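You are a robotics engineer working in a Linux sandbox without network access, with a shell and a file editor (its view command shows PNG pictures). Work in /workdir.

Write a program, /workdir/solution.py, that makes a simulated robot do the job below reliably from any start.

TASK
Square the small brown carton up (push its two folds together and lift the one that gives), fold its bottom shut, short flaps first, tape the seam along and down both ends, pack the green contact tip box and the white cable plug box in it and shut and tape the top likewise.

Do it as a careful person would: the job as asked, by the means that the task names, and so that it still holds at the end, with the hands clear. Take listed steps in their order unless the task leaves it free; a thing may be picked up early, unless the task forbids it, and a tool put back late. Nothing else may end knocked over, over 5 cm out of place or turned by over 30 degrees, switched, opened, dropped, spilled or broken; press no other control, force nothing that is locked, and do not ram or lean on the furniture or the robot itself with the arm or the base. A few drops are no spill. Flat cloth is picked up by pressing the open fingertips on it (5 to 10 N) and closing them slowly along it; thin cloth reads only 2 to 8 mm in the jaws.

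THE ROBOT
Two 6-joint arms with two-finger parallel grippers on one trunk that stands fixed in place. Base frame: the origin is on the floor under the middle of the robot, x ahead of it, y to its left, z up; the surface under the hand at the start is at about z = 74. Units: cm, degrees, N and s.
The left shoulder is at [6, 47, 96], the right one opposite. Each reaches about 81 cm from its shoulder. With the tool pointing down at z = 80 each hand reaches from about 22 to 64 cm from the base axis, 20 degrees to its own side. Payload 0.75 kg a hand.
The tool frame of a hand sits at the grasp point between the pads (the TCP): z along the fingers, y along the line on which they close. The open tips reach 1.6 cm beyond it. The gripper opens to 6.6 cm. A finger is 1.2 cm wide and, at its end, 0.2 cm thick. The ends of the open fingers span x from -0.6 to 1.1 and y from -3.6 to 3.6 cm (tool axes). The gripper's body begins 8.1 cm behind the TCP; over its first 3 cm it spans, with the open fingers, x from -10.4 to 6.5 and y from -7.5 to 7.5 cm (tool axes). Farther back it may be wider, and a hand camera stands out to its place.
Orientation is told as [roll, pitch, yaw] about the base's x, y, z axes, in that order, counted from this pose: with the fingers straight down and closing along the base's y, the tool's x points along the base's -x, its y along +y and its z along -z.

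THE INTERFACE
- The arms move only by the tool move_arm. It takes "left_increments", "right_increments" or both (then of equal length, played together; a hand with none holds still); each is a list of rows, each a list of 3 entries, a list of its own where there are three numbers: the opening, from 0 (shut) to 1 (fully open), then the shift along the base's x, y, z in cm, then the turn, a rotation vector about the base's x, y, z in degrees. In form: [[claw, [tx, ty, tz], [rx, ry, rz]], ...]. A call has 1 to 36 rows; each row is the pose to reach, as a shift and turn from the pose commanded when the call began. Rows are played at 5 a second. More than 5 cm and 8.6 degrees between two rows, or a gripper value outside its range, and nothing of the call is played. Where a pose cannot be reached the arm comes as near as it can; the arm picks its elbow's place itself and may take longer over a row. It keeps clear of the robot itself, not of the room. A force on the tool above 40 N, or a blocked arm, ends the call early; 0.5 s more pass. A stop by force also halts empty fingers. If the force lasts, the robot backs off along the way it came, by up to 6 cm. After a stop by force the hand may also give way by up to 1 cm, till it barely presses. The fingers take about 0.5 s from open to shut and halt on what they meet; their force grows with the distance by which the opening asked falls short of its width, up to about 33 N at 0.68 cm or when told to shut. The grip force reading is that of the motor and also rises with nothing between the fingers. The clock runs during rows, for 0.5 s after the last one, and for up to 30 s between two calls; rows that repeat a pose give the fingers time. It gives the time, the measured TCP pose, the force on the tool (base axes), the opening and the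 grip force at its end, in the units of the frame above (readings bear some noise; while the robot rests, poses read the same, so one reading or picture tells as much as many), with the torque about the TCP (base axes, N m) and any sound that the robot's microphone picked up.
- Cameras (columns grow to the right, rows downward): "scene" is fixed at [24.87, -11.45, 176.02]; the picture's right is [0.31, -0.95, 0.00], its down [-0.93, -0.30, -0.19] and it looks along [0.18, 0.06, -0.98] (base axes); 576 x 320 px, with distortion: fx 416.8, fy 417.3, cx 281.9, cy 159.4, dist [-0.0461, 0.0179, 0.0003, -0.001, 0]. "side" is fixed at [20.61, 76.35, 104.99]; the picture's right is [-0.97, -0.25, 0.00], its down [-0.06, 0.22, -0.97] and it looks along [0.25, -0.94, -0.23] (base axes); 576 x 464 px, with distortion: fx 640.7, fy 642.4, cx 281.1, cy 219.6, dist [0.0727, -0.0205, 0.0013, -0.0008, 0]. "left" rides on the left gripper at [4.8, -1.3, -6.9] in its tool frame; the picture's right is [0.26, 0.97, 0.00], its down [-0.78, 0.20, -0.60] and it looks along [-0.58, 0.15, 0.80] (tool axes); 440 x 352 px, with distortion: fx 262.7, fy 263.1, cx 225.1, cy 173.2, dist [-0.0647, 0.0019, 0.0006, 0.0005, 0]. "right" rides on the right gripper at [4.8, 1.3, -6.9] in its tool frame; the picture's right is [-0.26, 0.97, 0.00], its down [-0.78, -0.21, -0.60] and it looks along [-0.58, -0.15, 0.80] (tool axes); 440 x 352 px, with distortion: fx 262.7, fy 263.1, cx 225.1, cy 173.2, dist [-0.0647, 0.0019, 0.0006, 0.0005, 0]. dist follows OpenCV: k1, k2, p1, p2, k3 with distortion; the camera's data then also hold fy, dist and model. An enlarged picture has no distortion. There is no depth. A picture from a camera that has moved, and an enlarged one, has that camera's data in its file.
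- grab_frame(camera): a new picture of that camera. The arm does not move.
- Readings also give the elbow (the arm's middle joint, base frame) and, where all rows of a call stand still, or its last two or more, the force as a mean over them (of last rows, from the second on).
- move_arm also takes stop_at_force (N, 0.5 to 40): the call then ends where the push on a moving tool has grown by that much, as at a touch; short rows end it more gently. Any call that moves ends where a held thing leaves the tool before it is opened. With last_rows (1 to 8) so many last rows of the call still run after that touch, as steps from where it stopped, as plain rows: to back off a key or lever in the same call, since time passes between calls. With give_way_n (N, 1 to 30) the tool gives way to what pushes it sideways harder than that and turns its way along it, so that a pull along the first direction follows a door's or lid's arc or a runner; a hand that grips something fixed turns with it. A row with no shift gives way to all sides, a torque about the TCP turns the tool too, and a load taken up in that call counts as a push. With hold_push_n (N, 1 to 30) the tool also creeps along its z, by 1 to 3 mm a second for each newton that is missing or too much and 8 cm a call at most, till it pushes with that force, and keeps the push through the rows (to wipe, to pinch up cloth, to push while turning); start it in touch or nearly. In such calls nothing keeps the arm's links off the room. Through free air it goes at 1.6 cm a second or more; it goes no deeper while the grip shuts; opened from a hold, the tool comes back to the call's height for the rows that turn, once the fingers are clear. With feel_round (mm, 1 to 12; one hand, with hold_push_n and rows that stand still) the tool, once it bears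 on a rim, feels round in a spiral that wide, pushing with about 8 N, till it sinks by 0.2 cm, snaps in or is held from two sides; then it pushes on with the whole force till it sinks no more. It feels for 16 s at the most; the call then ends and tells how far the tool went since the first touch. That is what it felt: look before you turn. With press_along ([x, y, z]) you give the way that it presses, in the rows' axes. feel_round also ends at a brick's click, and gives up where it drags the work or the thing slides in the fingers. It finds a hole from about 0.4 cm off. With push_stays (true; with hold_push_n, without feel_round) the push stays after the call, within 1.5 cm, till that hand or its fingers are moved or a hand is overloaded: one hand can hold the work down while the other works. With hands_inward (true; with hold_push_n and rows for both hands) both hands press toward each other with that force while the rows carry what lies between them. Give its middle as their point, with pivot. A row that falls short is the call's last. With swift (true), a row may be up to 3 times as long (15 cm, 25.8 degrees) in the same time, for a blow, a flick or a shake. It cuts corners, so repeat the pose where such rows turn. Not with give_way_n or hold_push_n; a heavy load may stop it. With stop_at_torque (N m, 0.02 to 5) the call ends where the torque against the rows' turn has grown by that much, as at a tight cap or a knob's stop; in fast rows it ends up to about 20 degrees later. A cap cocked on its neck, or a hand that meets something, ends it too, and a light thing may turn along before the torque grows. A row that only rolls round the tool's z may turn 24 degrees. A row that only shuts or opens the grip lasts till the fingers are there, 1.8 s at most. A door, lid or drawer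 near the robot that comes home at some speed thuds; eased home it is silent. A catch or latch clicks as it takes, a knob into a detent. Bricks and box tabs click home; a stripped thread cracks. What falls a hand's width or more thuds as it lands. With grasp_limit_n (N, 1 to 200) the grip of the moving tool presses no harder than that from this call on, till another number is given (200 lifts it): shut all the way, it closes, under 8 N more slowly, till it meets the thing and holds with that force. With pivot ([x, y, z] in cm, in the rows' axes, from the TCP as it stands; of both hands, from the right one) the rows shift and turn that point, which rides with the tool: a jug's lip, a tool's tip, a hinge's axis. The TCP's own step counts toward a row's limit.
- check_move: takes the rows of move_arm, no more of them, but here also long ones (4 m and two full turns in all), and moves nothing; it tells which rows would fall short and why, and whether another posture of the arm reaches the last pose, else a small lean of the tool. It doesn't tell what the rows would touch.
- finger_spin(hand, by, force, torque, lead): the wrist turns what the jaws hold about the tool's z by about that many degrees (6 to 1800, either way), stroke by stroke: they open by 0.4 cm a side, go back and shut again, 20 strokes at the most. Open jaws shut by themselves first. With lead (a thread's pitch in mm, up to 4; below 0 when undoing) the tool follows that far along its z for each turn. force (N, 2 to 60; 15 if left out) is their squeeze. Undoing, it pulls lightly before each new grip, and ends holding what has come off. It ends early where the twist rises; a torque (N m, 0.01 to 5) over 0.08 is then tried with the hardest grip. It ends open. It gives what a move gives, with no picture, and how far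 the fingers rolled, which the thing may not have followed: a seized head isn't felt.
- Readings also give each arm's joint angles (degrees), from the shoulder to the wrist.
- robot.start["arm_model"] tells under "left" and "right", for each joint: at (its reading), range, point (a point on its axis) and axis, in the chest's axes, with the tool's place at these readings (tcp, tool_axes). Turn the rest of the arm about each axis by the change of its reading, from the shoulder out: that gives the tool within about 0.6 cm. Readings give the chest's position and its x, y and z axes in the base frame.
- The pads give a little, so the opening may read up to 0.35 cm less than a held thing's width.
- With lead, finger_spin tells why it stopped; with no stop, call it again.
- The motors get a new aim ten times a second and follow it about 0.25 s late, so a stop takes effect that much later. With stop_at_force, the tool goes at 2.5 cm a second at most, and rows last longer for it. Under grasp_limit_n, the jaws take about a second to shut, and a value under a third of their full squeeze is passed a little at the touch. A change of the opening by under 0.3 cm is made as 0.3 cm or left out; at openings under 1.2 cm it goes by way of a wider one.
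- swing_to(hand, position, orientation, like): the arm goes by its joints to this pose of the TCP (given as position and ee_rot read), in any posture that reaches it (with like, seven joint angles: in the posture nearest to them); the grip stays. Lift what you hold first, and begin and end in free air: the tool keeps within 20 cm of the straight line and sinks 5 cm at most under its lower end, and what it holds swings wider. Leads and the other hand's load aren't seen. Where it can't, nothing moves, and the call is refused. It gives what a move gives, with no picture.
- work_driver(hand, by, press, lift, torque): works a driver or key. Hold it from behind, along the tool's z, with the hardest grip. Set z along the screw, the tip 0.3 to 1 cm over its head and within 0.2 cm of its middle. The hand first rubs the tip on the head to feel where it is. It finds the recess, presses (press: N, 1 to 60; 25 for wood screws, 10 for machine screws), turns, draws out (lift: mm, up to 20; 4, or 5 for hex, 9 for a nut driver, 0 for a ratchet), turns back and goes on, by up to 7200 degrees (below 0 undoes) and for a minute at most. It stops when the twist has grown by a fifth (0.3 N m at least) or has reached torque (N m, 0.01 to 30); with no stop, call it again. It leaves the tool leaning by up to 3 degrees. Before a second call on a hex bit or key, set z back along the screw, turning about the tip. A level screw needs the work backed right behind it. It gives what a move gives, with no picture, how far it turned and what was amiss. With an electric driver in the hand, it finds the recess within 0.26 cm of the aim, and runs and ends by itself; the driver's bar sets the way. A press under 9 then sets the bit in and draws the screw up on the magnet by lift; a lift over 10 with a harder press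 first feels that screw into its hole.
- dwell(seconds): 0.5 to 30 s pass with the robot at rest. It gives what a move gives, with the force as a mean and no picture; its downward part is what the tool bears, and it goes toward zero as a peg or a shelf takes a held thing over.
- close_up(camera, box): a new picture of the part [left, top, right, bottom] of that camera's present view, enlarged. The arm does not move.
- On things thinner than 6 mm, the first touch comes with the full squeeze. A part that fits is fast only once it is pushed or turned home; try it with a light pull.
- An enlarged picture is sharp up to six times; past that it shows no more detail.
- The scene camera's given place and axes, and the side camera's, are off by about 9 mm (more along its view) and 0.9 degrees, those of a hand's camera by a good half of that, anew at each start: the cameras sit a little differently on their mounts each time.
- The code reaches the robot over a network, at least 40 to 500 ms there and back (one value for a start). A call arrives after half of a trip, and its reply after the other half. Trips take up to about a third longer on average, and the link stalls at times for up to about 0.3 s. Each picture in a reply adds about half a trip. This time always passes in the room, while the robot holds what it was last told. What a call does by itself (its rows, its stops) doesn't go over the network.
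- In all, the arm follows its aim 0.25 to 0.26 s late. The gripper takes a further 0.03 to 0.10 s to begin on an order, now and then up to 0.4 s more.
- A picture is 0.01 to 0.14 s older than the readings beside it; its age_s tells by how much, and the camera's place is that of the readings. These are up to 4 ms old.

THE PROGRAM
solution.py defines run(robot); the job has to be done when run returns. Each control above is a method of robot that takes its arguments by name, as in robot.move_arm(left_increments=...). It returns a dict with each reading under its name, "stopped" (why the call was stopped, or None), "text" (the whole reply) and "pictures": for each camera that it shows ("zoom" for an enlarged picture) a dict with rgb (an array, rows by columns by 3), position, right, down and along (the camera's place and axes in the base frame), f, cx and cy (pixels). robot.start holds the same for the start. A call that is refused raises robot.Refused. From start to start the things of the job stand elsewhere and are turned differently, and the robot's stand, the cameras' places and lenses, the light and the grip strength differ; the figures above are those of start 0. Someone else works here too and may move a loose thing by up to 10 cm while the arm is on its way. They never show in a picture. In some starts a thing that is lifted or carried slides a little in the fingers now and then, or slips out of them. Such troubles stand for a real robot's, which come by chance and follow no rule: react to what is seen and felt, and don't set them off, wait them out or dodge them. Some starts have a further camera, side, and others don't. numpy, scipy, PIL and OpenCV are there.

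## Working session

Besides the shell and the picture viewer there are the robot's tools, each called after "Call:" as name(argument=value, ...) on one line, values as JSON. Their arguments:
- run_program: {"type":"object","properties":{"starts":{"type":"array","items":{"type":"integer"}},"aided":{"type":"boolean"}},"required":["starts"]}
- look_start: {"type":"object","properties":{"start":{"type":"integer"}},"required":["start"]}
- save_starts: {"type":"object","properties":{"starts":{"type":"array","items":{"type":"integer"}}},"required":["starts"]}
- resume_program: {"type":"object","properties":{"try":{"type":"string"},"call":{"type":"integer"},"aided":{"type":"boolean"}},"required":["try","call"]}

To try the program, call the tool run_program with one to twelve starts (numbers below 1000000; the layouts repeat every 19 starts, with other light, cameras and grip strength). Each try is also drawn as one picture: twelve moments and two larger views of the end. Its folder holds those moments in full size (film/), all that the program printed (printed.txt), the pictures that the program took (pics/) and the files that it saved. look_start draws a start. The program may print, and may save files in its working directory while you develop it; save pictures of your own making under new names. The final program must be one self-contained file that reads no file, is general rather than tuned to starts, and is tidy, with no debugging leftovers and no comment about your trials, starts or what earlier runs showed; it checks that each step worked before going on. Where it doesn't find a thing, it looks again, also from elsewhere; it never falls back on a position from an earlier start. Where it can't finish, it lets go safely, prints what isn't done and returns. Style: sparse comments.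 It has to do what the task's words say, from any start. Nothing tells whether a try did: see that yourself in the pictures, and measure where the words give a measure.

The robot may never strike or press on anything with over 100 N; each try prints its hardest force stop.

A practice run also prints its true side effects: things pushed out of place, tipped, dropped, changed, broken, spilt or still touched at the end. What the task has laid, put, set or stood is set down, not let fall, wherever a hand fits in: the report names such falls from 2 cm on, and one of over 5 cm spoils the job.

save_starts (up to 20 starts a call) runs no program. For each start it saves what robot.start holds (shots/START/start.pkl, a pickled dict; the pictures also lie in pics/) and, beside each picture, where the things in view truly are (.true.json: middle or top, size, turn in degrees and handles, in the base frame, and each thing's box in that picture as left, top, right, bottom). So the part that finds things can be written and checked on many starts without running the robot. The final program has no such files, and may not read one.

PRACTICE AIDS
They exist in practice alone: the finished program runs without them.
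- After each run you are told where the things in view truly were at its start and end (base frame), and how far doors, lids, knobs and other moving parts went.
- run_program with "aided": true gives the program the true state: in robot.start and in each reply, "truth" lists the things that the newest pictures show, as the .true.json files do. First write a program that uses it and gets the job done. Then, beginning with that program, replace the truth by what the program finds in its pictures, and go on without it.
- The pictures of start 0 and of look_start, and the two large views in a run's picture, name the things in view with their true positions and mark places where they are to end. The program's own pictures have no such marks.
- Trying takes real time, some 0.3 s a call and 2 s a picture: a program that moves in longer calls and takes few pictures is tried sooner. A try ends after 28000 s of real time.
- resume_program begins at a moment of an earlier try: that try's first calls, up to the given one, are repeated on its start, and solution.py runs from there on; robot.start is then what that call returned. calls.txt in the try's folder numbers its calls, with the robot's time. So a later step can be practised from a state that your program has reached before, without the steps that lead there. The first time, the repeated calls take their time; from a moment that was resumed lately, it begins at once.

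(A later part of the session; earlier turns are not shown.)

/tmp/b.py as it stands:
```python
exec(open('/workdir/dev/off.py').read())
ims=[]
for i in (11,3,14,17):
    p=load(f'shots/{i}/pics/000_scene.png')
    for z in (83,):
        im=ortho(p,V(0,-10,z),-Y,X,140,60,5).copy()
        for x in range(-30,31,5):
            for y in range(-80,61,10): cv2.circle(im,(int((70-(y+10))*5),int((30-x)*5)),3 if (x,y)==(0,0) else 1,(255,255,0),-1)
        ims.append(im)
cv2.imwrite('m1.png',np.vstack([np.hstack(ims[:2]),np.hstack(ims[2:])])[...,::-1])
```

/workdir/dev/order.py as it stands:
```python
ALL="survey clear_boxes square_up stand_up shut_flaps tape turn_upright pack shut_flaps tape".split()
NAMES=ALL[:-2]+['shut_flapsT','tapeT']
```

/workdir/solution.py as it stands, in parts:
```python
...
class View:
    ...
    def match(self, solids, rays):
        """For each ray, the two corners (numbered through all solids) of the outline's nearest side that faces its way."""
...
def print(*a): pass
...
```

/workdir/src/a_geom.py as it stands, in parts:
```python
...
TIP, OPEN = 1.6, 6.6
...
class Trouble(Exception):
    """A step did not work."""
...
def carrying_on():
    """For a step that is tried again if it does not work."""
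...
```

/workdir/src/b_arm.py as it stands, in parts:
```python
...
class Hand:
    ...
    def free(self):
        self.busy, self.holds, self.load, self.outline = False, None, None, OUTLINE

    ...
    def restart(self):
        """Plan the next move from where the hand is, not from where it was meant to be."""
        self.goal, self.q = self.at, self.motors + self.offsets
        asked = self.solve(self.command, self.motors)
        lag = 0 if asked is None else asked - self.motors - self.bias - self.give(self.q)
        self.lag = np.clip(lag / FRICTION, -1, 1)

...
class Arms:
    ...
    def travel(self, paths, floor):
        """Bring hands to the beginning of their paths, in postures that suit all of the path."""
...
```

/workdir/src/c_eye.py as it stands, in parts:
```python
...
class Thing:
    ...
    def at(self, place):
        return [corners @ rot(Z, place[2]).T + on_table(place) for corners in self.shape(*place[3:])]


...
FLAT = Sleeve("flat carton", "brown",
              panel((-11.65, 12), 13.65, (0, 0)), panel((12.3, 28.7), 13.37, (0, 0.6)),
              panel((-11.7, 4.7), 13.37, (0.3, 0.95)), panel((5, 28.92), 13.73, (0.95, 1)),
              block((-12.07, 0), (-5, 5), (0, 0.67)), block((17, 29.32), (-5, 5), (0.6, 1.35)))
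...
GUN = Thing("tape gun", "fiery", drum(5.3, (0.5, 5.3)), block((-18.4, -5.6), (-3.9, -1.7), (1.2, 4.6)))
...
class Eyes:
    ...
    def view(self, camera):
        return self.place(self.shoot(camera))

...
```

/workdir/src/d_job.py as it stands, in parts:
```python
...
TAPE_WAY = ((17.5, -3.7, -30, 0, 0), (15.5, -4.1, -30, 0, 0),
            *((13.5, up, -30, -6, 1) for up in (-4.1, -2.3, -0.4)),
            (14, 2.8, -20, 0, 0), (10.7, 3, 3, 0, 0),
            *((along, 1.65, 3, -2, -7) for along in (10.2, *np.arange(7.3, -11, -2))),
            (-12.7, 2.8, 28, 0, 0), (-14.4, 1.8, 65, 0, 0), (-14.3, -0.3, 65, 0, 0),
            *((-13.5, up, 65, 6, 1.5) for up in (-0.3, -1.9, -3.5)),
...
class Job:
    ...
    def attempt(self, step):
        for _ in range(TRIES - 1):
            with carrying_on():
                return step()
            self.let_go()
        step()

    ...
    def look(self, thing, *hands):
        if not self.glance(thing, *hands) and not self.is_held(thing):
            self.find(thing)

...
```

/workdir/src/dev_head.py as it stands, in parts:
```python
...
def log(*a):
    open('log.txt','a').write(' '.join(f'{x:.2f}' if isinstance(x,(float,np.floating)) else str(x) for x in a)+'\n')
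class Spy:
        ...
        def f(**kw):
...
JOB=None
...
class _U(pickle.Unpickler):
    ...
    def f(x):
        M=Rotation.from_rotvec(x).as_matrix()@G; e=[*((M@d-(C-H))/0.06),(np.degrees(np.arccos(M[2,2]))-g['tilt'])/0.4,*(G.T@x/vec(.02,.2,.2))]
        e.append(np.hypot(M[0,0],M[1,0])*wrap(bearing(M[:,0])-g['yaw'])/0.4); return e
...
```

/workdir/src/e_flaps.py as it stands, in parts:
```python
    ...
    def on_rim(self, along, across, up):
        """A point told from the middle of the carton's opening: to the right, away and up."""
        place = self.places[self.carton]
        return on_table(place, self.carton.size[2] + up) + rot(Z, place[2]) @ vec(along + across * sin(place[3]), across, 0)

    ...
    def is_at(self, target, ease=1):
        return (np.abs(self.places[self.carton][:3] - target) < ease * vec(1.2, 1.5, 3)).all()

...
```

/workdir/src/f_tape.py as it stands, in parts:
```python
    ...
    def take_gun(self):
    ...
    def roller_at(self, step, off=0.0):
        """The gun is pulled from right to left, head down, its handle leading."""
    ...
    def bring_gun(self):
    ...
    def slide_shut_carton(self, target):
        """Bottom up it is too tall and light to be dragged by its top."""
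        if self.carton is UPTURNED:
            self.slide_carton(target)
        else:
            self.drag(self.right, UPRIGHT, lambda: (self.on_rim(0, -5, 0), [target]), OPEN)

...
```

Call:
resume_program(try="111_start200917", call=289, aided=true)

```text
start 200917: the program ran to its end; ended at 755 s after 64 calls; force stops 0; side effects: none; picture: runs/115_start200917/film.png
truly, at the start (base frame, cm): small brown carton middle [36.2, -7.4, 74.2], turned -84.0 degrees; green contact tip box middle [37.4, 21.5, 75.7], turned 102.0 degrees; small brown carton inside top [31.7, -7.8, 82.8], turned -84.0 degrees; white cable plug box middle [49.2, 14.2, 76.2], turned -141.0 degrees; small brown carton back wall middle [37.9, -24.3, 75.2], turned to 178.0 degrees (shut 90.0, open 0.0); small brown carton right wall middle [38.2, -27.8, 74.5], turned to 2.0 degrees (shut 90.0, open 0.0); small brown carton back top flap middle [47.2, -23.4, 75.2], turned to 0.0 degrees (shut 90.0, open 0.0); small brown carton back bottom flap middle [28.5, -25.2, 75.2], turned to 0.0 degrees (shut 90.0, open 0.0); small brown carton right top flap middle [47.1, -26.9, 74.5], turned to -0.0 degrees (shut 90.0, open 0.0); small brown carton right bottom flap middle [29.3, -28.7, 74.5], turned to -0.0 degrees (shut 90.0, open 0.0); small brown carton left wall middle [35.8, -3.9, 74.9], turned to 2.0 degrees (shut 90.0, open 0.0); small brown carton front top flap middle [45.5, -6.5, 74.2], turned to 0.0 degrees (shut 90.0, open 0.0); small brown carton front bottom flap middle [26.8, -8.3, 74.2], turned to 0.0 degrees (shut 90.0, open 0.0); small brown carton left top flap middle [44.8, -3.0, 74.9], turned to 0.0 degrees (shut 90.0, open 0.0); small brown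 carton left bottom flap middle [26.9, -4.8, 74.9], turned to 0.0 degrees (shut 90.0, open 0.0); carton leaflet middle [71.0, -21.0, 87.3], turned -90.0 degrees
truly, at the end (base frame, cm): green contact tip box middle [37.3, 21.6, 75.7], turned 102.0 degrees; small brown carton inside top [39.0, -15.8, 92.1], turned 133.0 degrees; white cable plug box middle [52.8, 21.2, 76.2], turned 179.0 degrees; folded orange t-shirt middle [46.0, 46.6, 76.9], turned -89.0 degrees; red tape gun middle [45.2, -54.7, 76.9], turned -1.0 degrees; small brown carton back wall middle [32.4, -21.5, 87.6], turned to 90.9 degrees (shut 90.0, open 0.0); small brown carton back bottom flap middle [35.6, -18.6, 92.7], turned to 90.0 degrees (shut 90.0, open 0.0); folded orange t-shirt middle [46.6, 45.8, 74.9], turned -91.0 degrees; small brown carton left bottom flap middle [44.3, -21.5, 92.3], turned to 90.0 degrees (shut 90.0, open 0.0); small brown carton left wall middle [47.1, -24.7, 87.6], turned to 89.1 degrees (shut 90.0, open 0.0)
truly, parts that move: small brown carton back wall turns from 90 (shut) to 0 (open) degrees: 178 at the start, 90.9 to 178 on the way, 90.9 at the end; small brown carton right wall turns from 90 (shut) to 0 (open) degrees: 2 at the start, 2 to 2 on the way, 2 at the end; small brown carton back top flap turns from 90 (shut) to 0 (open) degrees: 0 at the start, 0 to 1.5 on the way, 1.5 at the end; small brown carton back bottom flap turns from 90 (shut) to 0 (open) degrees: 0 at the start, 0 to 90 on the way, 90 at the end; small brown carton right top flap turns from 90 (shut) to 0 (open) degrees: -0 at the start, -0 to -0 on the way, -0 at the end; small brown carton right bottom flap turns from 90 (shut) to 0 (open) degrees: -0 at the start, -0 to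 90 on the way, 90 at the end; small brown carton left wall turns from 90 (shut) to 0 (open) degrees: 2 at the start, 2 to 89.1 on the way, 89.1 at the end; small brown carton front top flap turns from 90 (shut) to 0 (open) degrees: 0 at the start, 0 to 0 on the way, 0 at the end
```

```bash
cd /workdir; cp /tmp/extra.py dev/extra_fallen.py; cat > /tmp/extra.py <<'E'
CAP=2200
DROP=[None]; RNG=[None]
_play0=Arms.play
def _play3(self,rows):
    h=self.right
    if DROP[0] is not None and h in rows and h.holds is GUN:
        cum=np.cumsum(np.linalg.norm(np.diff([h.command.p]+[r.p for r in rows[h]],axis=0),axis=1))
        if cum[-1]>DROP[0] and not h.push:
            k=min(int(np.argmax(cum>DROP[0])),30); DROP[0]=None
            cut={x:r[:k+1]+[r[k]._replace(opening=OPEN if x is h else r[k].opening)]*4 for x,r in rows.items()}
            with suppress(Trouble): _play0(self,cut)
            h.opening=OPEN; h.restart(); h.free(); log('DROPPED',self.robot.n,h.at.p,[f.name for f in traceback.extract_stack()][-8:-3]); raise Trouble('slipped')
        DROP[0]-=cum[-1]
    return _play0(self,rows)
Arms.play=_play3
def arm(most=230):
    if RNG[0] is None: RNG[0]=np.random.default_rng(int(abs(JOB.places[FLAT][0])*1e5))
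    DROP[0]=RNG[0].uniform(10,most)
def cycle(k):
    j=JOB; arm(200)
    with carrying_on():
        j.take_gun(); j.bring_gun(); j.arms.travel({j.right:j.roller_at(TAPE_WAY[-1])},j.on_rim(0,0,4)[2])
    j.attempt(j.return_gun); DROP[0]=None
    j.look(j.carton)
    if not j.is_at(j.tape_place,2): log('  carton moved',j.places[j.carton][:3]-j.tape_place); j.attempt(lambda: j.slide_shut_carton(j.tape_place))
    j.eyes.view('scene')
E
cp /tmp/extra.py dev/extra_slip.py; dev/b.py '..shut_flaps arm() tape cycle(1) cycle(2) cycle(3) cycle(4)'
```

```text
(no output)
```

Call:
run_program(starts=[200917,965410,181035,721408,59,568285,283822,450754,279173], aided=true)

```text
start 200917: the program ran to its end; ended at 2265 s after 1102 calls; force stops 0; side effects: none; picture: runs/116_start200917/film.png
truly, at the start (base frame, cm): small brown carton middle [36.2, -7.4, 74.2], turned -84.0 degrees; green contact tip box middle [37.4, 21.5, 75.7], turned 102.0 degrees; small brown carton inside top [31.7, -7.8, 82.8], turned -84.0 degrees; white cable plug box middle [49.2, 14.2, 76.2], turned -141.0 degrees; small brown carton back wall middle [37.9, -24.3, 75.2], turned to 178.0 degrees (shut 90.0, open 0.0); small brown carton right wall middle [38.2, -27.8, 74.5], turned to 2.0 degrees (shut 90.0, open 0.0); small brown carton back top flap middle [47.2, -23.4, 75.2], turned to 0.0 degrees (shut 90.0, open 0.0); small brown carton back bottom flap middle [28.5, -25.2, 75.2], turned to 0.0 degrees (shut 90.0, open 0.0); small brown carton right top flap middle [47.1, -26.9, 74.5], turned to -0.0 degrees (shut 90.0, open 0.0); small brown carton right bottom flap middle [29.3, -28.7, 74.5], turned to -0.0 degrees (shut 90.0, open 0.0); small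 brown carton left wall middle [35.8, -3.9, 74.9], turned to 2.0 degrees (shut 90.0, open 0.0); small brown carton front top flap middle [45.5, -6.5, 74.2], turned to 0.0 degrees (shut 90.0, open 0.0); small brown carton front bottom flap middle [26.8, -8.3, 74.2], turned to 0.0 degrees (shut 90.0, open 0.0); small brown carton left top flap middle [44.8, -3.0, 74.9], turned to 0.0 degrees (shut 90.0, open 0.0); small brown carton left bottom flap middle [26.9, -4.8, 74.9], turned to 0.0 degrees (shut 90.0, open 0.0); carton leaflet middle [71.0, -21.0, 87.3], turned -90.0 degrees
truly, at the end (base frame, cm): small brown carton middle [45.9, -9.8, 87.6], turned 132.0 degrees; green contact tip box middle [37.4, 21.5, 75.7], turned 102.0 degrees; small brown carton inside top [39.5, -15.6, 92.1], turned 132.0 degrees; white cable plug box middle [52.4, 21.1, 76.2], turned 180.0 degrees; red tape gun middle [39.5, -13.1, 95.8], turned -101.0 degrees; small brown carton back bottom flap middle [36.0, -18.3, 92.7], turned to 90.3 degrees (shut 90.0, open 0.0); small brown carton left bottom flap middle [44.7, -21.3, 92.3], turned to 90.0 degrees (shut 90.0, open 0.0); small brown carton back wall middle [32.8, -21.2, 87.6], turned to 91.0 degrees (shut 90.0, open 0.0); small brown carton right bottom flap middle [34.1, -9.7, 92.3], turned to 90.0 degrees (shut 90.0, open 0.0); small brown carton front bottom flap middle [42.7, -12.7, 92.7], turned to 90.3 degrees (shut 90.0, open 0.0); small brown carton left wall middle [47.5, -24.6, 87.6], turned to 89.0 degrees (shut 90.0, open 0.0); small brown carton right wall middle [31.2, -6.5, 87.6], turned to 89.0 degrees (shut 90.0, open 0.0); small brown carton back top flap middle [32.9, -21.1, 78.3], turned to 1.7 degrees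 (shut 90.0, open 0.0); small brown carton left top flap middle [47.5, -24.6, 78.7], turned to 0.2 degrees (shut 90.0, open 0.0); folded orange t-shirt middle [46.0, 46.6, 76.9], turned -89.0 degrees; folded orange t-shirt middle [46.6, 45.8, 74.9], turned -91.0 degrees
truly, parts that move: small brown carton back wall turns from 90 (shut) to 0 (open) degrees: 178 at the start, 45 to 178 on the way, 91 at the end; small brown carton right wall turns from 90 (shut) to 0 (open) degrees: 2 at the start, 2 to 135 on the way, 89 at the end; small brown carton back top flap turns from 90 (shut) to 0 (open) degrees: 0 at the start, -9.9 to 5.9 on the way, 1.7 at the end; small brown carton back bottom flap turns from 90 (shut) to 0 (open) degrees: 0 at the start, -2.5 to 90.3 on the way, 90.3 at the end; small brown carton right top flap turns from 90 (shut) to 0 (open) degrees: -0 at the start, -0 to -0 on the way, 0 at the end; small brown carton right bottom flap turns from 90 (shut) to 0 (open) degrees: -0 at the start, -0 to 114.5 on the way, 90 at the end; small brown carton left wall turns from 90 (shut) to 0 (open) degrees: 2 at the start, 2 to 135 on the way, 89 at the end; small brown carton front top flap turns from 90 (shut) to 0 (open) degrees: 0 at the start, -0.6 to 1.8 on the way, 1.4 at the end

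start 965410: the program ran to its end; ended at 1732 s after 1069 calls; force stops 0; side effects: sp gun on the floor; picture: runs/116_start965410/film.png
truly, at the start (base frame, cm): green contact tip box middle [46.7, 13.8, 75.7], turned 57.0 degrees; small brown carton inside top [44.1, -10.1, 82.8], turned -72.0 degrees; white cable plug box middle [58.4, 14.1, 76.2], turned 93.0 degrees; small brown carton left bottom flap middle [38.7, -8.1, 74.9], turned to 0.0 degrees (shut 90.0, open 0.0); small brown carton front bottom flap middle [39.4, -11.6, 74.2], turned to 0.0 degrees (shut 90.0, open 0.0); small brown carton left wall middle [47.3, -5.4, 74.9], turned to 2.0 degrees (shut 90.0, open 0.0); small brown carton back bottom flap middle [44.6, -27.8, 75.2], turned to 0.0 degrees (shut 90.0, open 0.0); small brown carton right bottom flap middle [46.0, -31.0, 74.5], turned to -0.0 degrees (shut 90.0, open 0.0); small brown carton back wall middle [53.5, -25.0, 75.2], turned to 178.0 degrees (shut 90.0, open 0.0); small brown carton left top flap middle [55.8, -2.7, 74.9], turned to 0.0 degrees (shut 90.0, open 0.0); small brown carton front top flap middle [57.3, -5.9, 74.2], turned to 0.0 degrees (shut 90.0, open 0.0)
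truly, at the end (base frame, cm): small brown carton middle [53.4, -7.8, 87.6], turned 132.0 degrees; green contact tip box middle [42.1, 25.4, 75.7], turned 60.0 degrees; small brown carton inside top [47.0, -13.6, 92.1], turned 132.0 degrees; white cable plug box middle [60.5, 18.8, 76.2], turned 94.0 degrees; small brown carton back wall middle [40.4, -19.3, 87.6], turned to 90.6 degrees (shut 90.0, open 0.0); small brown carton back bottom flap middle [43.6, -16.5, 92.7], turned to 90.1 degrees (shut 90.0, open 0.0); small brown carton back top flap middle [40.5, -19.3, 78.3], turned to 1.3 degrees (shut 90.0, open 0.0); small brown carton left bottom flap middle [52.2, -19.4, 92.3], turned to 90.0 degrees (shut 90.0, open 0.0)
truly, parts that move: small brown carton left bottom flap turns from 90 (shut) to 0 (open) degrees: 0 at the start, 0 to 118.8 on the way, 90 at the end; small brown carton front bottom flap turns from 90 (shut) to 0 (open) degrees: 0 at the start, -0.4 to 90.3 on the way, 90.3 at the end; small brown carton left wall turns from 90 (shut) to 0 (open) degrees: 2 at the start, 2 to 135 on the way, 89.4 at the end; small brown carton back bottom flap turns from 90 (shut) to 0 (open) degrees: 0 at the start, -2.6 to 90.3 on the way, 90.1 at the end; small brown carton right bottom flap turns from 90 (shut) to 0 (open) degrees: -0 at the start, -0.6 to 114.1 on the way, 90 at the end; small brown carton back wall turns from 90 (shut) to 0 (open) degrees: 178 at the start, 45 to 178 on the way, 90.6 at the end; small brown carton left top flap turns from 90 (shut) to 0 (open) degrees: 0 at the start, 0 to 0 on the way, 0 at the end; small brown carton front top flap turns from 90 (shut) to 0 (open) degrees: 0 at the start, -0.8 to 2.5 on the way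, 0.4 at the end

start 181035: the program ran to its end; ended at 798 s after 473 calls; force stops 0; side effects: sp gun on the floor; picture: runs/116_start181035/film.png
truly, at the start (base frame, cm): green contact tip box middle [48.6, 15.7, 75.7], turned 107.0 degrees; small brown carton inside top [49.5, -16.7, 82.8], turned -91.0 degrees; white cable plug box middle [63.1, 6.2, 76.2], turned -92.0 degrees; small brown carton front bottom flap middle [44.5, -16.6, 74.2], turned to 0.0 degrees (shut 90.0, open 0.0); small brown carton left bottom flap middle [45.0, -13.1, 74.9], turned to 0.0 degrees (shut 90.0, open 0.0); small brown carton back bottom flap middle [44.2, -33.6, 75.2], turned to 0.0 degrees (shut 90.0, open 0.0); small brown carton right bottom flap middle [44.5, -37.2, 74.5], turned to -0.0 degrees (shut 90.0, open 0.0); small brown carton left wall middle [54.0, -13.3, 74.9], turned to 2.0 degrees (shut 90.0, open 0.0); small brown carton back wall middle [53.6, -33.8, 75.2], turned to 178.0 degrees (shut 90.0, open 0.0); small brown carton right wall middle [53.5, -37.4, 74.5], turned to 2.0 degrees (shut 90.0, open 0.0); small brown carton left top flap middle [63.0, -13.5, 74.9], turned to 0.0 degrees (shut 90.0, open 0.0); small brown carton front top flap middle [63.3, -17.0, 74.2], turned to 0.0 degrees (shut 90.0, open 0.0); small brown carton back top flap middle [63.0, -34.0, 75.2], turned to 0.0 degrees (shut 90.0, open 0.0); small brown carton right top flap middle [62.5, -37.5, 74.5], turned to -0.0 degrees (shut 90.0, open 0.0)
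truly, at the end (base frame, cm): small brown carton middle [54.3, -6.7, 87.6], turned 132.0 degrees; green contact tip box middle [42.0, 21.7, 75.7], turned 76.0 degrees; small brown carton inside top [47.9, -12.5, 92.1], turned 132.0 degrees; white cable plug box middle [61.9, 18.1, 76.2], turned -75.0 degrees; small brown carton back bottom flap middle [44.4, -15.2, 92.7], turned to 89.9 degrees (shut 90.0, open 0.0); small brown carton back wall middle [41.2, -18.1, 87.6], turned to 91.3 degrees (shut 90.0, open 0.0); small brown carton right bottom flap middle [42.4, -6.7, 92.3], turned to 89.9 degrees (shut 90.0, open 0.0); small brown carton left bottom flap middle [53.1, -18.2, 92.3], turned to 89.9 degrees (shut 90.0, open 0.0); small brown carton right wall middle [39.5, -3.4, 87.6], turned to 88.7 degrees (shut 90.0, open 0.0); small brown carton front bottom flap middle [51.1, -9.6, 92.7], turned to 90.2 degrees (shut 90.0, open 0.0); small brown carton back top flap middle [41.3, -18.1, 78.3], turned to 1.0 degrees (shut 90.0, open 0.0); small brown carton left wall middle [55.9, -21.4, 87.6], turned to 88.7 degrees (shut 90.0, open 0.0); small brown carton right top flap middle [39.6, -3.5, 78.7], turned to 0.9 degrees (shut 90.0, open 0.0); small brown carton left top flap middle [55.9, -21.4, 78.7], turned to 0.0 degrees (shut 90.0, open 0.0); small brown carton front top flap middle [54.2, -6.7, 78.3], turned to 1.2 degrees (shut 90.0, open 0.0)
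truly, parts that move: small brown carton front bottom flap turns from 90 (shut) to 0 (open) degrees: 0 at the start, -0.2 to 90.3 on the way, 90.2 at the end; small brown carton left bottom flap turns from 90 (shut) to 0 (open) degrees: 0 at the start, 0 to 118.8 on the way, 89.9 at the end; small brown carton back bottom flap turns from 90 (shut) to 0 (open) degrees: 0 at the start, -2.6 to 90.3 on the way, 89.9 at the end; small brown carton right bottom flap turns from 90 (shut) to 0 (open) degrees: -0 at the start, -0.4 to 119.3 on the way, 89.9 at the end; small brown carton left wall turns from 90 (shut) to 0 (open) degrees: 2 at the start, 2 to 135 on the way, 88.7 at the end; small brown carton back wall turns from 90 (shut) to 0 (open) degrees: 178 at the start, 45 to 178 on the way, 91.3 at the end; small brown carton right wall turns from 90 (shut) to 0 (open) degrees: 2 at the start, 2 to 135 on the way, 88.7 at the end; small brown carton left top flap turns from 90 (shut) to 0 (open) degrees: 0 at the start, 0 to 0 on the way, 0 at the end

start 721408: the program ran to its end; ended at 1717 s after 818 calls; force stops 0; side effects: none; picture: runs/116_start721408/film.png
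truly, at the start (base frame, cm): small brown carton middle [33.8, -22.6, 74.2], turned -85.0 degrees; green contact tip box middle [30.8, 4.5, 75.7], turned -165.0 degrees; small brown carton inside top [29.3, -23.0, 82.8], turned -85.0 degrees; white cable plug box middle [47.7, 4.1, 76.2], turned -125.0 degrees; small brown carton back wall middle [35.2, -39.5, 75.2], turned to 178.0 degrees (shut 90.0, open 0.0); small brown carton back top flap middle [44.5, -38.8, 75.2], turned to 0.0 degrees (shut 90.0, open 0.0); small brown carton back bottom flap middle [25.8, -40.3, 75.2], turned to 0.0 degrees (shut 90.0, open 0.0); small brown carton front top flap middle [43.1, -21.8, 74.2], turned to 0.0 degrees (shut 90.0, open 0.0); small brown carton left wall middle [33.5, -19.1, 74.9], turned to 2.0 degrees (shut 90.0, open 0.0); small brown carton left top flap middle [42.4, -18.4, 74.9], turned to 0.0 degrees (shut 90.0, open 0.0); small brown carton front bottom flap middle [24.4, -23.4, 74.2], turned to 0.0 degrees (shut 90.0, open 0.0); small brown carton left bottom flap middle [24.5, -19.8, 74.9], turned to 0.0 degrees (shut 90.0, open 0.0); red tape gun middle [41.1, -66.6, 76.9], turned -6.0 degrees; folded orange t-shirt middle [46.0, 36.6, 76.9], turned -89.0 degrees; folded orange t-shirt middle [46.6, 35.8, 74.9], turned -91.0 degrees
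truly, at the end (base frame, cm): small brown carton middle [45.2, -10.1, 87.6], turned 132.0 degrees; green contact tip box middle [53.7, 15.9, 75.7], turned 121.0 degrees; small brown carton inside top [38.8, -15.9, 92.1], turned 132.0 degrees; white cable plug box middle [31.2, 17.2, 76.2], turned -180.0 degrees; red tape gun middle [40.2, -70.0, 76.9], turned -6.0 degrees; small brown carton back wall middle [32.1, -21.5, 87.6], turned to 91.4 degrees (shut 90.0, open 0.0); small brown carton back bottom flap middle [35.3, -18.6, 92.7], turned to 90.0 degrees (shut 90.0, open 0.0); small brown carton left bottom flap middle [44.0, -21.5, 92.3], turned to 90.0 degrees (shut 90.0, open 0.0); small brown carton left wall middle [46.8, -24.8, 87.6], turned to 88.6 degrees (shut 90.0, open 0.0); folded orange t-shirt middle [46.0, 36.6, 76.9], turned -89.0 degrees
truly, parts that move: small brown carton back wall turns from 90 (shut) to 0 (open) degrees: 178 at the start, 45 to 178 on the way, 91.4 at the end; small brown carton back top flap turns from 90 (shut) to 0 (open) degrees: 0 at the start, -1.2 to 1.6 on the way, 0.8 at the end; small brown carton back bottom flap turns from 90 (shut) to 0 (open) degrees: 0 at the start, -2.5 to 90.3 on the way, 90 at the end; small brown carton front top flap turns from 90 (shut) to 0 (open) degrees: 0 at the start, -0.4 to 3.2 on the way, -0.1 at the end; small brown carton left wall turns from 90 (shut) to 0 (open) degrees: 2 at the start, 2 to 135 on the way, 88.6 at the end; small brown carton left top flap turns from 90 (shut) to 0 (open) degrees: 0 at the start, 0 to 0 on the way, 0 at the end; small brown carton front bottom flap turns from 90 (shut) to 0 (open) degrees: 0 at the start, -0.7 to 90.3 on the way, 90.3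 at the end; small brown carton left bottom flap turns from 90 (shut) to 0 (open) degrees: 0 at the start, 0 to 120 on the way, 90 at the end

start 59: the program ran to its end; ended at 1291 s after 703 calls; force stops 0; side effects: sp gun was dropped, not set down; picture: runs/116_start59/film.png
truly, at the start (base frame, cm): small brown carton middle [46.0, -26.7, 74.2], turned -94.0 degrees; green contact tip box middle [36.7, 11.3, 75.7], turned 149.0 degrees; small brown carton inside top [41.6, -26.4, 82.8], turned -94.0 degrees; white cable plug box middle [56.5, 13.4, 76.2], turned 59.0 degrees; small brown carton left bottom flap middle [37.3, -22.6, 74.9], turned to 0.0 degrees (shut 90.0, open 0.0); small brown carton front bottom flap middle [36.7, -26.1, 74.2], turned to 0.0 degrees (shut 90.0, open 0.0); folded orange t-shirt middle [51.0, 41.6, 76.9], turned -89.0 degrees; small brown carton left wall middle [46.3, -23.2, 74.9], turned to 2.0 degrees (shut 90.0, open 0.0); folded orange t-shirt middle [51.6, 40.8, 74.9], turned -91.0 degrees; small brown carton back bottom flap middle [35.5, -43.1, 75.2], turned to 0.0 degrees (shut 90.0, open 0.0); small brown carton back wall middle [44.9, -43.7, 75.2], turned to 178.0 degrees (shut 90.0, open 0.0); small brown carton right bottom flap middle [35.7, -46.6, 74.5], turned to -0.0 degrees (shut 90.0, open 0.0); small brown carton left top flap middle [55.2, -23.9, 74.9], turned to 0.0 degrees (shut 90.0, open 0.0); small brown carton front top flap middle [55.4, -27.4, 74.2], turned to 0.0 degrees (shut 90.0, open 0.0); small brown carton back top flap middle [54.2, -44.3, 75.2], turned to 0.0 degrees (shut 90.0, open 0.0)
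truly, at the end (base frame, cm): small brown carton middle [44.4, -9.2, 87.6], turned 134.0 degrees; green contact tip box middle [33.2, 16.3, 75.7], turned 165.0 degrees; small brown carton inside top [38.2, -15.2, 92.1], turned 134.0 degrees; white cable plug box middle [56.5, 15.3, 76.2], turned 93.0 degrees; small brown carton back wall middle [31.8, -21.1, 87.6], turned to 90.6 degrees (shut 90.0, open 0.0); small brown carton back bottom flap middle [34.9, -18.1, 92.7], turned to 89.9 degrees (shut 90.0, open 0.0); small brown carton left bottom flap middle [43.6, -20.8, 92.3], turned to 90.0 degrees (shut 90.0, open 0.0); small brown carton left wall middle [46.5, -24.0, 87.6], turned to 89.4 degrees (shut 90.0, open 0.0); small brown carton back top flap middle [31.9, -21.0, 78.3], turned to 1.7 degrees (shut 90.0, open 0.0)
truly, parts that move: small brown carton left bottom flap turns from 90 (shut) to 0 (open) degrees: 0 at the start, 0 to 119.5 on the way, 90 at the end; small brown carton front bottom flap turns from 90 (shut) to 0 (open) degrees: 0 at the start, -0.3 to 90.3 on the way, 90.3 at the end; small brown carton left wall turns from 90 (shut) to 0 (open) degrees: 2 at the start, 2 to 135 on the way, 89.4 at the end; small brown carton back bottom flap turns from 90 (shut) to 0 (open) degrees: 0 at the start, -2.5 to 90.3 on the way, 89.9 at the end; small brown carton back wall turns from 90 (shut) to 0 (open) degrees: 178 at the start, 45 to 178 on the way, 90.6 at the end; small brown carton right bottom flap turns from 90 (shut) to 0 (open) degrees: -0 at the start, -0.3 to 114.7 on the way, 90 at the end; small brown carton left top flap turns from 90 (shut) to 0 (open) degrees: 0 at the start, 0 to 0.6 on the way, 0.4 at the end; small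 brown carton front top flap turns from 90 (shut) to 0 (open) degrees: 0 at the start, -0.8 to 2.3 on the way, -0.8 at the end

start 568285: the program ran to its end; ended at 2349 s after 1256 calls; force stops 0; side effects: sp gun on the floor; picture: runs/116_start568285/film.png
truly, at the start (base frame, cm): small brown carton middle [49.6, -18.6, 74.2], turned -81.0 degrees; green contact tip box middle [44.0, 16.5, 75.7], turned -127.0 degrees; small brown carton inside top [45.2, -19.3, 82.8], turned -81.0 degrees; white cable plug box middle [58.8, 11.3, 76.2], turned 82.0 degrees; small brown carton left bottom flap middle [40.1, -16.5, 74.9], turned to 0.0 degrees (shut 90.0, open 0.0); small brown carton front bottom flap middle [40.3, -20.1, 74.2], turned to 0.0 degrees (shut 90.0, open 0.0); small brown carton left wall middle [49.0, -15.1, 74.9], turned to 2.0 degrees (shut 90.0, open 0.0); small brown carton back bottom flap middle [43.0, -36.8, 75.2], turned to 0.0 degrees (shut 90.0, open 0.0); small brown carton right bottom flap middle [44.0, -40.2, 74.5], turned to -0.0 degrees (shut 90.0, open 0.0); small brown carton left top flap middle [57.9, -13.7, 74.9], turned to 0.0 degrees (shut 90.0, open 0.0); small brown carton back wall middle [52.3, -35.3, 75.2], turned to 178.0 degrees (shut 90.0, open 0.0); small brown carton front top flap middle [58.8, -17.1, 74.2], turned to 0.0 degrees (shut 90.0, open 0.0); small brown carton right wall middle [52.8, -38.8, 74.5], turned to 2.0 degrees (shut 90.0, open 0.0); folded orange t-shirt middle [56.0, 41.6, 76.9], turned -89.0 degrees
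truly, at the end (base frame, cm): small brown carton middle [49.1, -9.0, 87.6], turned 132.0 degrees; green contact tip box middle [43.1, 22.3, 75.7], turned -150.0 degrees; small brown carton inside top [42.6, -14.8, 92.1], turned 132.0 degrees; white cable plug box middle [55.7, 15.5, 76.2], turned 105.0 degrees; small brown carton back wall middle [35.9, -20.3, 87.6], turned to 91.3 degrees (shut 90.0, open 0.0); small brown carton back bottom flap middle [39.1, -17.4, 92.7], turned to 90.0 degrees (shut 90.0, open 0.0); small brown carton left bottom flap middle [47.8, -20.5, 92.3], turned to 90.0 degrees (shut 90.0, open 0.0); small brown carton back top flap middle [35.9, -20.3, 78.3], turned to 0.0 degrees (shut 90.0, open 0.0); small brown carton left wall middle [50.6, -23.8, 87.6], turned to 88.7 degrees (shut 90.0, open 0.0); small brown carton right bottom flap middle [37.2, -8.8, 92.3], turned to 90.0 degrees (shut 90.0, open 0.0); small brown carton front bottom flap middle [45.9, -11.9, 92.7], turned to 90.3 degrees (shut 90.0, open 0.0)
truly, parts that move: small brown carton left bottom flap turns from 90 (shut) to 0 (open) degrees: 0 at the start, 0 to 120.4 on the way, 90 at the end; small brown carton front bottom flap turns from 90 (shut) to 0 (open) degrees: 0 at the start, -1.2 to 90.3 on the way, 90.3 at the end; small brown carton left wall turns from 90 (shut) to 0 (open) degrees: 2 at the start, 2 to 135 on the way, 88.7 at the end; small brown carton back bottom flap turns from 90 (shut) to 0 (open) degrees: 0 at the start, -2.7 to 90.3 on the way, 90 at the end; small brown carton right bottom flap turns from 90 (shut) to 0 (open) degrees: -0 at the start, -0.1 to 116.1 on the way, 90 at the end; small brown carton left top flap turns from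 90 (shut) to 0 (open) degrees: 0 at the start, 0 to 0.1 on the way, 0.1 at the end; small brown carton back wall turns from 90 (shut) to 0 (open) degrees: 178 at the start, 45 to 178 on the way, 91.3 at the end; small brown carton front top flap turns from 90 (shut) to 0 (open) degrees: 0 at the start, -1.3 to 2.7 on the way, 2.2 at the end

start 283822: the program ran to its end; ended at 2039 s after 1228 calls; force stops 0; side effects: sp gun on the floor; picture: runs/116_start283822/film.png
truly, at the start (base frame, cm): small brown carton middle [46.1, -7.1, 74.2], turned -90.0 degrees; green contact tip box middle [40.8, 17.8, 75.7], turned 77.0 degrees; small brown carton inside top [41.7, -7.2, 82.8], turned -90.0 degrees; white cable plug box middle [56.5, 21.0, 76.2], turned -20.0 degrees; small brown carton left bottom flap middle [37.1, -3.7, 74.9], turned to 0.0 degrees (shut 90.0, open 0.0); small brown carton front bottom flap middle [36.8, -7.2, 74.2], turned to 0.0 degrees (shut 90.0, open 0.0); small brown carton back bottom flap middle [36.9, -24.2, 75.2], turned to 0.0 degrees (shut 90.0, open 0.0); small brown carton left wall middle [46.1, -3.6, 74.9], turned to 2.0 degrees (shut 90.0, open 0.0); small brown carton right bottom flap middle [37.3, -27.7, 74.5], turned to -0.0 degrees (shut 90.0, open 0.0); small brown carton back wall middle [46.3, -24.1, 75.2], turned to 178.0 degrees (shut 90.0, open 0.0); small brown carton right wall middle [46.3, -27.6, 74.5], turned to 2.0 degrees (shut 90.0, open 0.0); small brown carton left top flap middle [55.1, -3.6, 74.9], turned to 0.0 degrees (shut 90.0, open 0.0); small brown carton front top flap middle [55.5, -7.1, 74.2], turned to 0.0 degrees (shut 90.0, open 0.0); small brown carton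 back top flap middle [55.6, -24.1, 75.2], turned to 0.0 degrees (shut 90.0, open 0.0); small brown carton right top flap middle [55.3, -27.6, 74.5], turned to -0.0 degrees (shut 90.0, open 0.0); folded orange t-shirt middle [51.0, 46.6, 76.9], turned -89.0 degrees
truly, at the end (base frame, cm): small brown carton middle [45.5, -9.5, 87.6], turned 134.0 degrees; green contact tip box middle [36.5, 21.9, 75.7], turned 77.0 degrees; small brown carton inside top [39.2, -15.5, 92.1], turned 134.0 degrees; white cable plug box middle [56.5, 21.0, 76.2], turned -20.0 degrees; small brown carton back wall middle [32.8, -21.4, 87.6], turned to 90.9 degrees (shut 90.0, open 0.0); small brown carton back bottom flap middle [35.9, -18.4, 92.7], turned to 90.0 degrees (shut 90.0, open 0.0); small brown carton left bottom flap middle [44.6, -21.1, 92.3], turned to 90.0 degrees (shut 90.0, open 0.0); small brown carton left wall middle [47.6, -24.3, 87.6], turned to 89.1 degrees (shut 90.0, open 0.0); small brown carton back top flap middle [32.9, -21.3, 78.3], turned to 1.3 degrees (shut 90.0, open 0.0); folded orange t-shirt middle [51.0, 46.6, 76.9], turned -89.0 degrees
truly, parts that move: small brown carton left bottom flap turns from 90 (shut) to 0 (open) degrees: 0 at the start, 0 to 119.1 on the way, 90 at the end; small brown carton front bottom flap turns from 90 (shut) to 0 (open) degrees: 0 at the start, -0.1 to 90.3 on the way, 90.3 at the end; small brown carton back bottom flap turns from 90 (shut) to 0 (open) degrees: 0 at the start, -2.6 to 90.3 on the way, 90 at the end; small brown carton left wall turns from 90 (shut) to 0 (open) degrees: 2 at the start, 2 to 135 on the way, 89.1 at the end; small brown carton right bottom flap turns from 90 (shut) to 0 (open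) degrees: -0 at the start, -0 to 115.9 on the way, 90 at the end; small brown carton back wall turns from 90 (shut) to 0 (open) degrees: 178 at the start, 45 to 178 on the way, 90.9 at the end; small brown carton right wall turns from 90 (shut) to 0 (open) degrees: 2 at the start, 2 to 135 on the way, 89.1 at the end; small brown carton left top flap turns from 90 (shut) to 0 (open) degrees: 0 at the start, 0 to 0.1 on the way, 0.1 at the end

start 450754: the program ran to its end; ended at 2234 s after 1112 calls; force stops 0; side effects: sp gun on the floor; sp gun is still touched; picture: runs/116_start450754/film.png
truly, at the start (base frame, cm): small brown carton middle [50.1, -22.5, 74.2], turned -84.0 degrees; green contact tip box middle [42.6, 16.6, 75.7], turned -147.0 degrees; small brown carton inside top [45.7, -23.0, 82.8], turned -84.0 degrees; white cable plug box middle [57.3, 8.2, 76.2], turned 55.0 degrees; small brown carton back bottom flap middle [42.6, -40.4, 75.2], turned to 0.0 degrees (shut 90.0, open 0.0); small brown carton front bottom flap middle [40.8, -23.5, 74.2], turned to 0.0 degrees (shut 90.0, open 0.0); small brown carton left bottom flap middle [40.8, -20.0, 74.9], turned to 0.0 degrees (shut 90.0, open 0.0); small brown carton right bottom flap middle [43.3, -43.9, 74.5], turned to -0.0 degrees (shut 90.0, open 0.0); small brown carton back wall middle [51.9, -39.4, 75.2], turned to 178.0 degrees (shut 90.0, open 0.0); small brown carton left wall middle [49.8, -19.0, 74.9], turned to 2.0 degrees (shut 90.0, open 0.0); small brown carton right wall middle [52.3, -42.9, 74.5], turned to 2.0 degrees (shut 90.0, open 0.0); small brown carton back top flap middle [61.2, -38.5, 75.2], turned to 0.0 degrees (shut 90.0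, open 0.0); small brown carton front top flap middle [59.5, -21.6, 74.2], turned to 0.0 degrees (shut 90.0, open 0.0); small brown carton left top flap middle [58.7, -18.1, 74.9], turned to 0.0 degrees (shut 90.0, open 0.0); red tape gun middle [52.0, -57.4, 76.9], turned -10.0 degrees
truly, at the end (base frame, cm): small brown carton middle [49.5, -8.6, 87.6], turned 135.0 degrees; green contact tip box middle [39.1, 22.4, 75.7], turned -164.0 degrees; small brown carton inside top [43.3, -14.7, 92.1], turned 135.0 degrees; white cable plug box middle [56.4, 15.0, 76.2], turned 90.0 degrees; small brown carton back wall middle [36.8, -20.5, 87.6], turned to 91.5 degrees (shut 90.0, open 0.0); small brown carton back bottom flap middle [39.9, -17.4, 92.7], turned to 90.1 degrees (shut 90.0, open 0.0); small brown carton left bottom flap middle [48.7, -20.1, 92.3], turned to 90.0 degrees (shut 90.0, open 0.0); small brown carton back top flap middle [36.8, -20.4, 78.3], turned to 0.6 degrees (shut 90.0, open 0.0)
truly, parts that move: small brown carton back bottom flap turns from 90 (shut) to 0 (open) degrees: 0 at the start, -4.2 to 90.3 on the way, 90.1 at the end; small brown carton front bottom flap turns from 90 (shut) to 0 (open) degrees: 0 at the start, -0.9 to 90.3 on the way, 90.3 at the end; small brown carton left bottom flap turns from 90 (shut) to 0 (open) degrees: 0 at the start, 0 to 120 on the way, 90 at the end; small brown carton right bottom flap turns from 90 (shut) to 0 (open) degrees: -0 at the start, -0.6 to 117.8 on the way, 90 at the end; small brown carton back wall turns from 90 (shut) to 0 (open) degrees: 178 at the start, 45 to 178 on the way, 91.5 at the end; small brown carton left wall turns from 90 (shut) to 0 (open) degrees: 2 at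 the start, 2 to 135 on the way, 88.5 at the end; small brown carton right wall turns from 90 (shut) to 0 (open) degrees: 2 at the start, 2 to 135 on the way, 88.5 at the end; small brown carton back top flap turns from 90 (shut) to 0 (open) degrees: 0 at the start, -3.2 to 2.7 on the way, 0.6 at the end

start 279173: the program ran to its end; ended at 1476 s after 790 calls; force stops 0; side effects: none; picture: runs/116_start279173/film.png
truly, at the start (base frame, cm): small brown carton middle [52.7, -16.5, 74.2], turned -105.0 degrees; green contact tip box middle [38.6, 15.8, 75.7], turned 153.0 degrees; small brown carton inside top [48.4, -15.3, 82.8], turned -105.0 degrees; white cable plug box middle [54.5, 16.6, 76.2], turned -166.0 degrees; small brown carton back bottom flap middle [39.2, -30.5, 75.2], turned to 0.0 degrees (shut 90.0, open 0.0); small brown carton front bottom flap middle [43.7, -14.1, 74.2], turned to 0.0 degrees (shut 90.0, open 0.0); small brown carton left bottom flap middle [45.0, -10.8, 74.9], turned to 0.0 degrees (shut 90.0, open 0.0); small brown carton right bottom flap middle [38.7, -34.0, 74.5], turned to -0.0 degrees (shut 90.0, open 0.0); small brown carton back wall middle [48.3, -32.9, 75.2], turned to 178.0 degrees (shut 90.0, open 0.0); small brown carton left wall middle [53.6, -13.1, 74.9], turned to 2.0 degrees (shut 90.0, open 0.0); small brown carton back top flap middle [57.4, -35.4, 75.2], turned to 0.0 degrees (shut 90.0, open 0.0); small brown carton front top flap middle [61.8, -19.0, 74.2], turned to 0.0 degrees (shut 90.0, open 0.0); small brown carton left top flap middle [62.3, -15.5, 74.9], turned to 0.0 degrees (shut 90.0, open 0.0); folded orange t-shirt middle [51.0, 41.6, 76.9], turned -89.0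 degrees; folded orange t-shirt middle [51.6, 40.8, 74.9], turned -91.0 degrees
truly, at the end (base frame, cm): small brown carton middle [43.5, -7.7, 87.6], turned 131.0 degrees; green contact tip box middle [33.8, 18.1, 75.7], turned 153.0 degrees; small brown carton inside top [37.0, -13.4, 92.1], turned 131.0 degrees; white cable plug box middle [56.3, 17.5, 76.2], turned -165.0 degrees; small brown carton back wall middle [30.2, -18.8, 87.6], turned to 91.0 degrees (shut 90.0, open 0.0); small brown carton back bottom flap middle [33.5, -16.0, 92.7], turned to 90.0 degrees (shut 90.0, open 0.0); small brown carton left bottom flap middle [42.1, -19.2, 92.3], turned to 90.0 degrees (shut 90.0, open 0.0); small brown carton left wall middle [44.8, -22.5, 87.6], turned to 89.0 degrees (shut 90.0, open 0.0)
truly, parts that move: small brown carton back bottom flap turns from 90 (shut) to 0 (open) degrees: 0 at the start, -2.6 to 90.3 on the way, 90 at the end; small brown carton front bottom flap turns from 90 (shut) to 0 (open) degrees: 0 at the start, -0.7 to 90.3 on the way, 90.3 at the end; small brown carton left bottom flap turns from 90 (shut) to 0 (open) degrees: 0 at the start, 0 to 118.6 on the way, 90 at the end; small brown carton right bottom flap turns from 90 (shut) to 0 (open) degrees: -0 at the start, -0 to 114.6 on the way, 90 at the end; small brown carton back wall turns from 90 (shut) to 0 (open) degrees: 178 at the start, 45 to 178 on the way, 91 at the end; small brown carton left wall turns from 90 (shut) to 0 (open) degrees: 2 at the start, 2 to 135 on the way, 89 at the end; small brown carton back top flap turns from 90 (shut) to 0 (open) degrees: 0 at the start, -1.3 to 2 on the way, 0.9 at the end; small brown carton front top flap turns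 from 90 (shut) to 0 (open) degrees: 0 at the start, -0.3 to 2.4 on the way, 0.1 at the end
```

```bash
cd /workdir
cp /tmp/final_111.py dev/final_111.py; for d in runs/116_*; do echo "== $d"; grep -h "DROPPED\|FAILED\|^MARK \(tape\|cycle\)\|gun lies\|RETRY" $d/log.txt | python3 -c "
import sys,re
out=[];last=None
for l in sys.stdin:
    l=l.strip()
    if l.startswith('DROPPED'):
        m=re.match(r'DROPPED (\d+) (\[.*?\]) (.*)',l); st=[w for w in re.findall(r\"'(\w+)'\",m[3]) if w in('bring_gun','put_gun_back','lay_tape','cycle','lower_gun','roll')]
        out.append('\n DROP %s %s %s'%(m[1],re.sub(r'\.\d+','',m[2]),st[-1:]))
    elif l.startswith('gun lies'):
        m=re.match(r'gun lies (\d) (None|\[.*?\])',l); s='g%s%s'%(m[1],re.sub(r'\s+',' ',re.sub(r'\.\d*','',m[2])))
        if s[:9]!=(last or '')[:9] and len(out)<400: out.append(s)
        last=s
    elif l.startswith('RETRY'):
        s='R:'+' '.join(l.split()[1:6])
        if s not in out[-3:] and 'slipped' not in s: out.append(s)
    else: out.append(l[:70])
txt=' '.join(out)
print('\n'.join(x[:230]+(' ...'+x[-75:] if len(x)>305 else x[230:]) for x in txt.split('\n')[1:]))
"; done
```

```text
== runs/116_start181035
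 DROP 380 [ 27  12  102] [] R:cannot find the tape gun MARK tape 404 g3None R:the right hand cannot reach R:cannot find the tape gun FAILED cannot find the tape gun @ cycle>attempt>return_gun>find_gun
== runs/116_start200917
 DROP 295 [ 57 -35  103] ['lay_tape'] g2[ 60 -41 132] g0[ 43 -50 -168] g0[ 48 -53 -1] R:the roller has left the g0[ 49 -54 -2] g0[ 48 -55 -3] R:the seam is not taped MARK tape 699 
 DROP 717 [ 42 -53 116.  ] ['put_gun_back'] g0None g0[ 54 -53 170] g0None g0[ 54 -53 169] g0None g0[ 54 -53 169] g0[ 46 -55 37] g0[ 49 -55 -2] MARK cycle1 776 g0[ 48 -55 -3 ] 
 DROP 794 [ 38 -12 116] ['put_gun_back'] g0None g4[ 68 13 -160] g0None g4[ 68 13 -159] R:the right hand cannot reach g0None g4[ 68 13 -159] g0None g4[ 68 13 -159] R:the right hand cannot reach g0None g4[ 68 13 -151] g0None g4[ 68  ...152] FAILED the tape gun lies where it cannot be taken @ cycle>attempt>retu
== runs/116_start279173
 DROP 327 [ 55 -33 108] [] g2[ 67 -46 140] g2[ 61 -41 140] g2[ 56 -36 140] g2[ 55 -36 140] g0[ 51 -64 -15] g0[ 57 -58 5] MARK tape 507 
 DROP 519 [ 47 -60  99] ['bring_gun'] g2[ 48 -55 94] g0[ 54 -62 -25] g0[ 57 -58 5] MARK cycle1 566 
 DROP 581 [ 49 -31  112] ['cycle'] g1[ 61 -57 -166] g1[ 55 -56 -166] g1[ 54 -56 -166] g1[ 55 -58 5 ] g0[ 58 -58 7] MARK cycle2 667 
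 DROP 678 [ 46 -55 101] ['cycle'] g2[ 43 -47 133] g0[ 54 -63 -33] g0[ 58 -58 4] MARK cycle3 727 
 DROP 739 [ 48 -51 102] ['cycle'] g1[ 38 -44 104] g0[ 59 -58 6] g0[ 58 -58 4] MARK cycle4 790
== runs/116_start283822
 DROP 348 [ 25   0 112] [] g3None R:the right hand cannot reach R:the seam is not taped FAILED the seam is not taped all along @ attempt>tape
== runs/116_start450754
 DROP 373 [ 29   0 114] [] g3None R:the right hand cannot reach R:the seam is not taped FAILED the seam is not taped all along @ attempt>tape
== runs/116_start568285
 DROP 413 [ 36  -8 114] [] g1None g3None R:the right hand cannot reach g1None g3None g1None g3None R:the right hand cannot reach g1None g3None g1None g3None R:the right hand cannot reach g1None g3None g1None g3None R:the right han ...t reach g1None g3None FAILED the seam is not taped all along @ attempt>tape
== runs/116_start59
 DROP 318 [ 51 -34 107] ['lay_tape'] g1[ 58 -47 161] g1[ 51 -47 162] g1[ 49 -61 -24] g1[ 48 -61 -24] g0[ 51 -62 -25] MARK tape 505 
 DROP 523 [ 47 -30 114] ['put_gun_back'] g1[ 62 -53 -147] g1[ 56 -52 -146 ] g1[ 50 -62 -30] g0[ 52 -63 -29] g0[ 51 -62 -30] MARK cycle1 611 
 DROP 629 [ 35   -7 116] ['put_gun_back'] g3None R:the right hand cannot reach FAILED the right hand cannot reach its work @ cycle>attempt>return_gun
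== runs/116_start721408
 DROP 357 [ 39 -66   89] ['put_gun_back'] g0[ 46 -60 130] g0[ 40 -67 -6] g0[ 42 -67 -7] R:no tape is heard to g0[ 43 -68 -9] R:the seam is not taped g0[ 44 -68 -9] MARK tape 603 
 DROP 621 [ 42 -45 115] ['put_gun_back'] g1[ 50 -53 136] g0[ 45 -69 -8] g0[ 44 -68 -9] MARK cycle1 674 g0[ 43 -69 -7] MARK cycle2 693 
 DROP 707 [ 39 -63  99] ['bring_gun'] g3[ 44 -50 81] g0[ 32 -72 -14] g0[ 43 -69 -8] MARK cycle3 758 
 DROP 769 [ 39 -66  93] ['bring_gun'] g2[ 42 -63 50] g0[ 41 -73 -0] g0[ 43 -69 -9] MARK cycle4 818
== runs/116_start965410
 DROP 367 [ 37  -1 114 ] [] g3None R:the right hand cannot reach R:the seam is not taped FAILED the seam is not taped all along @ attempt>tape
```

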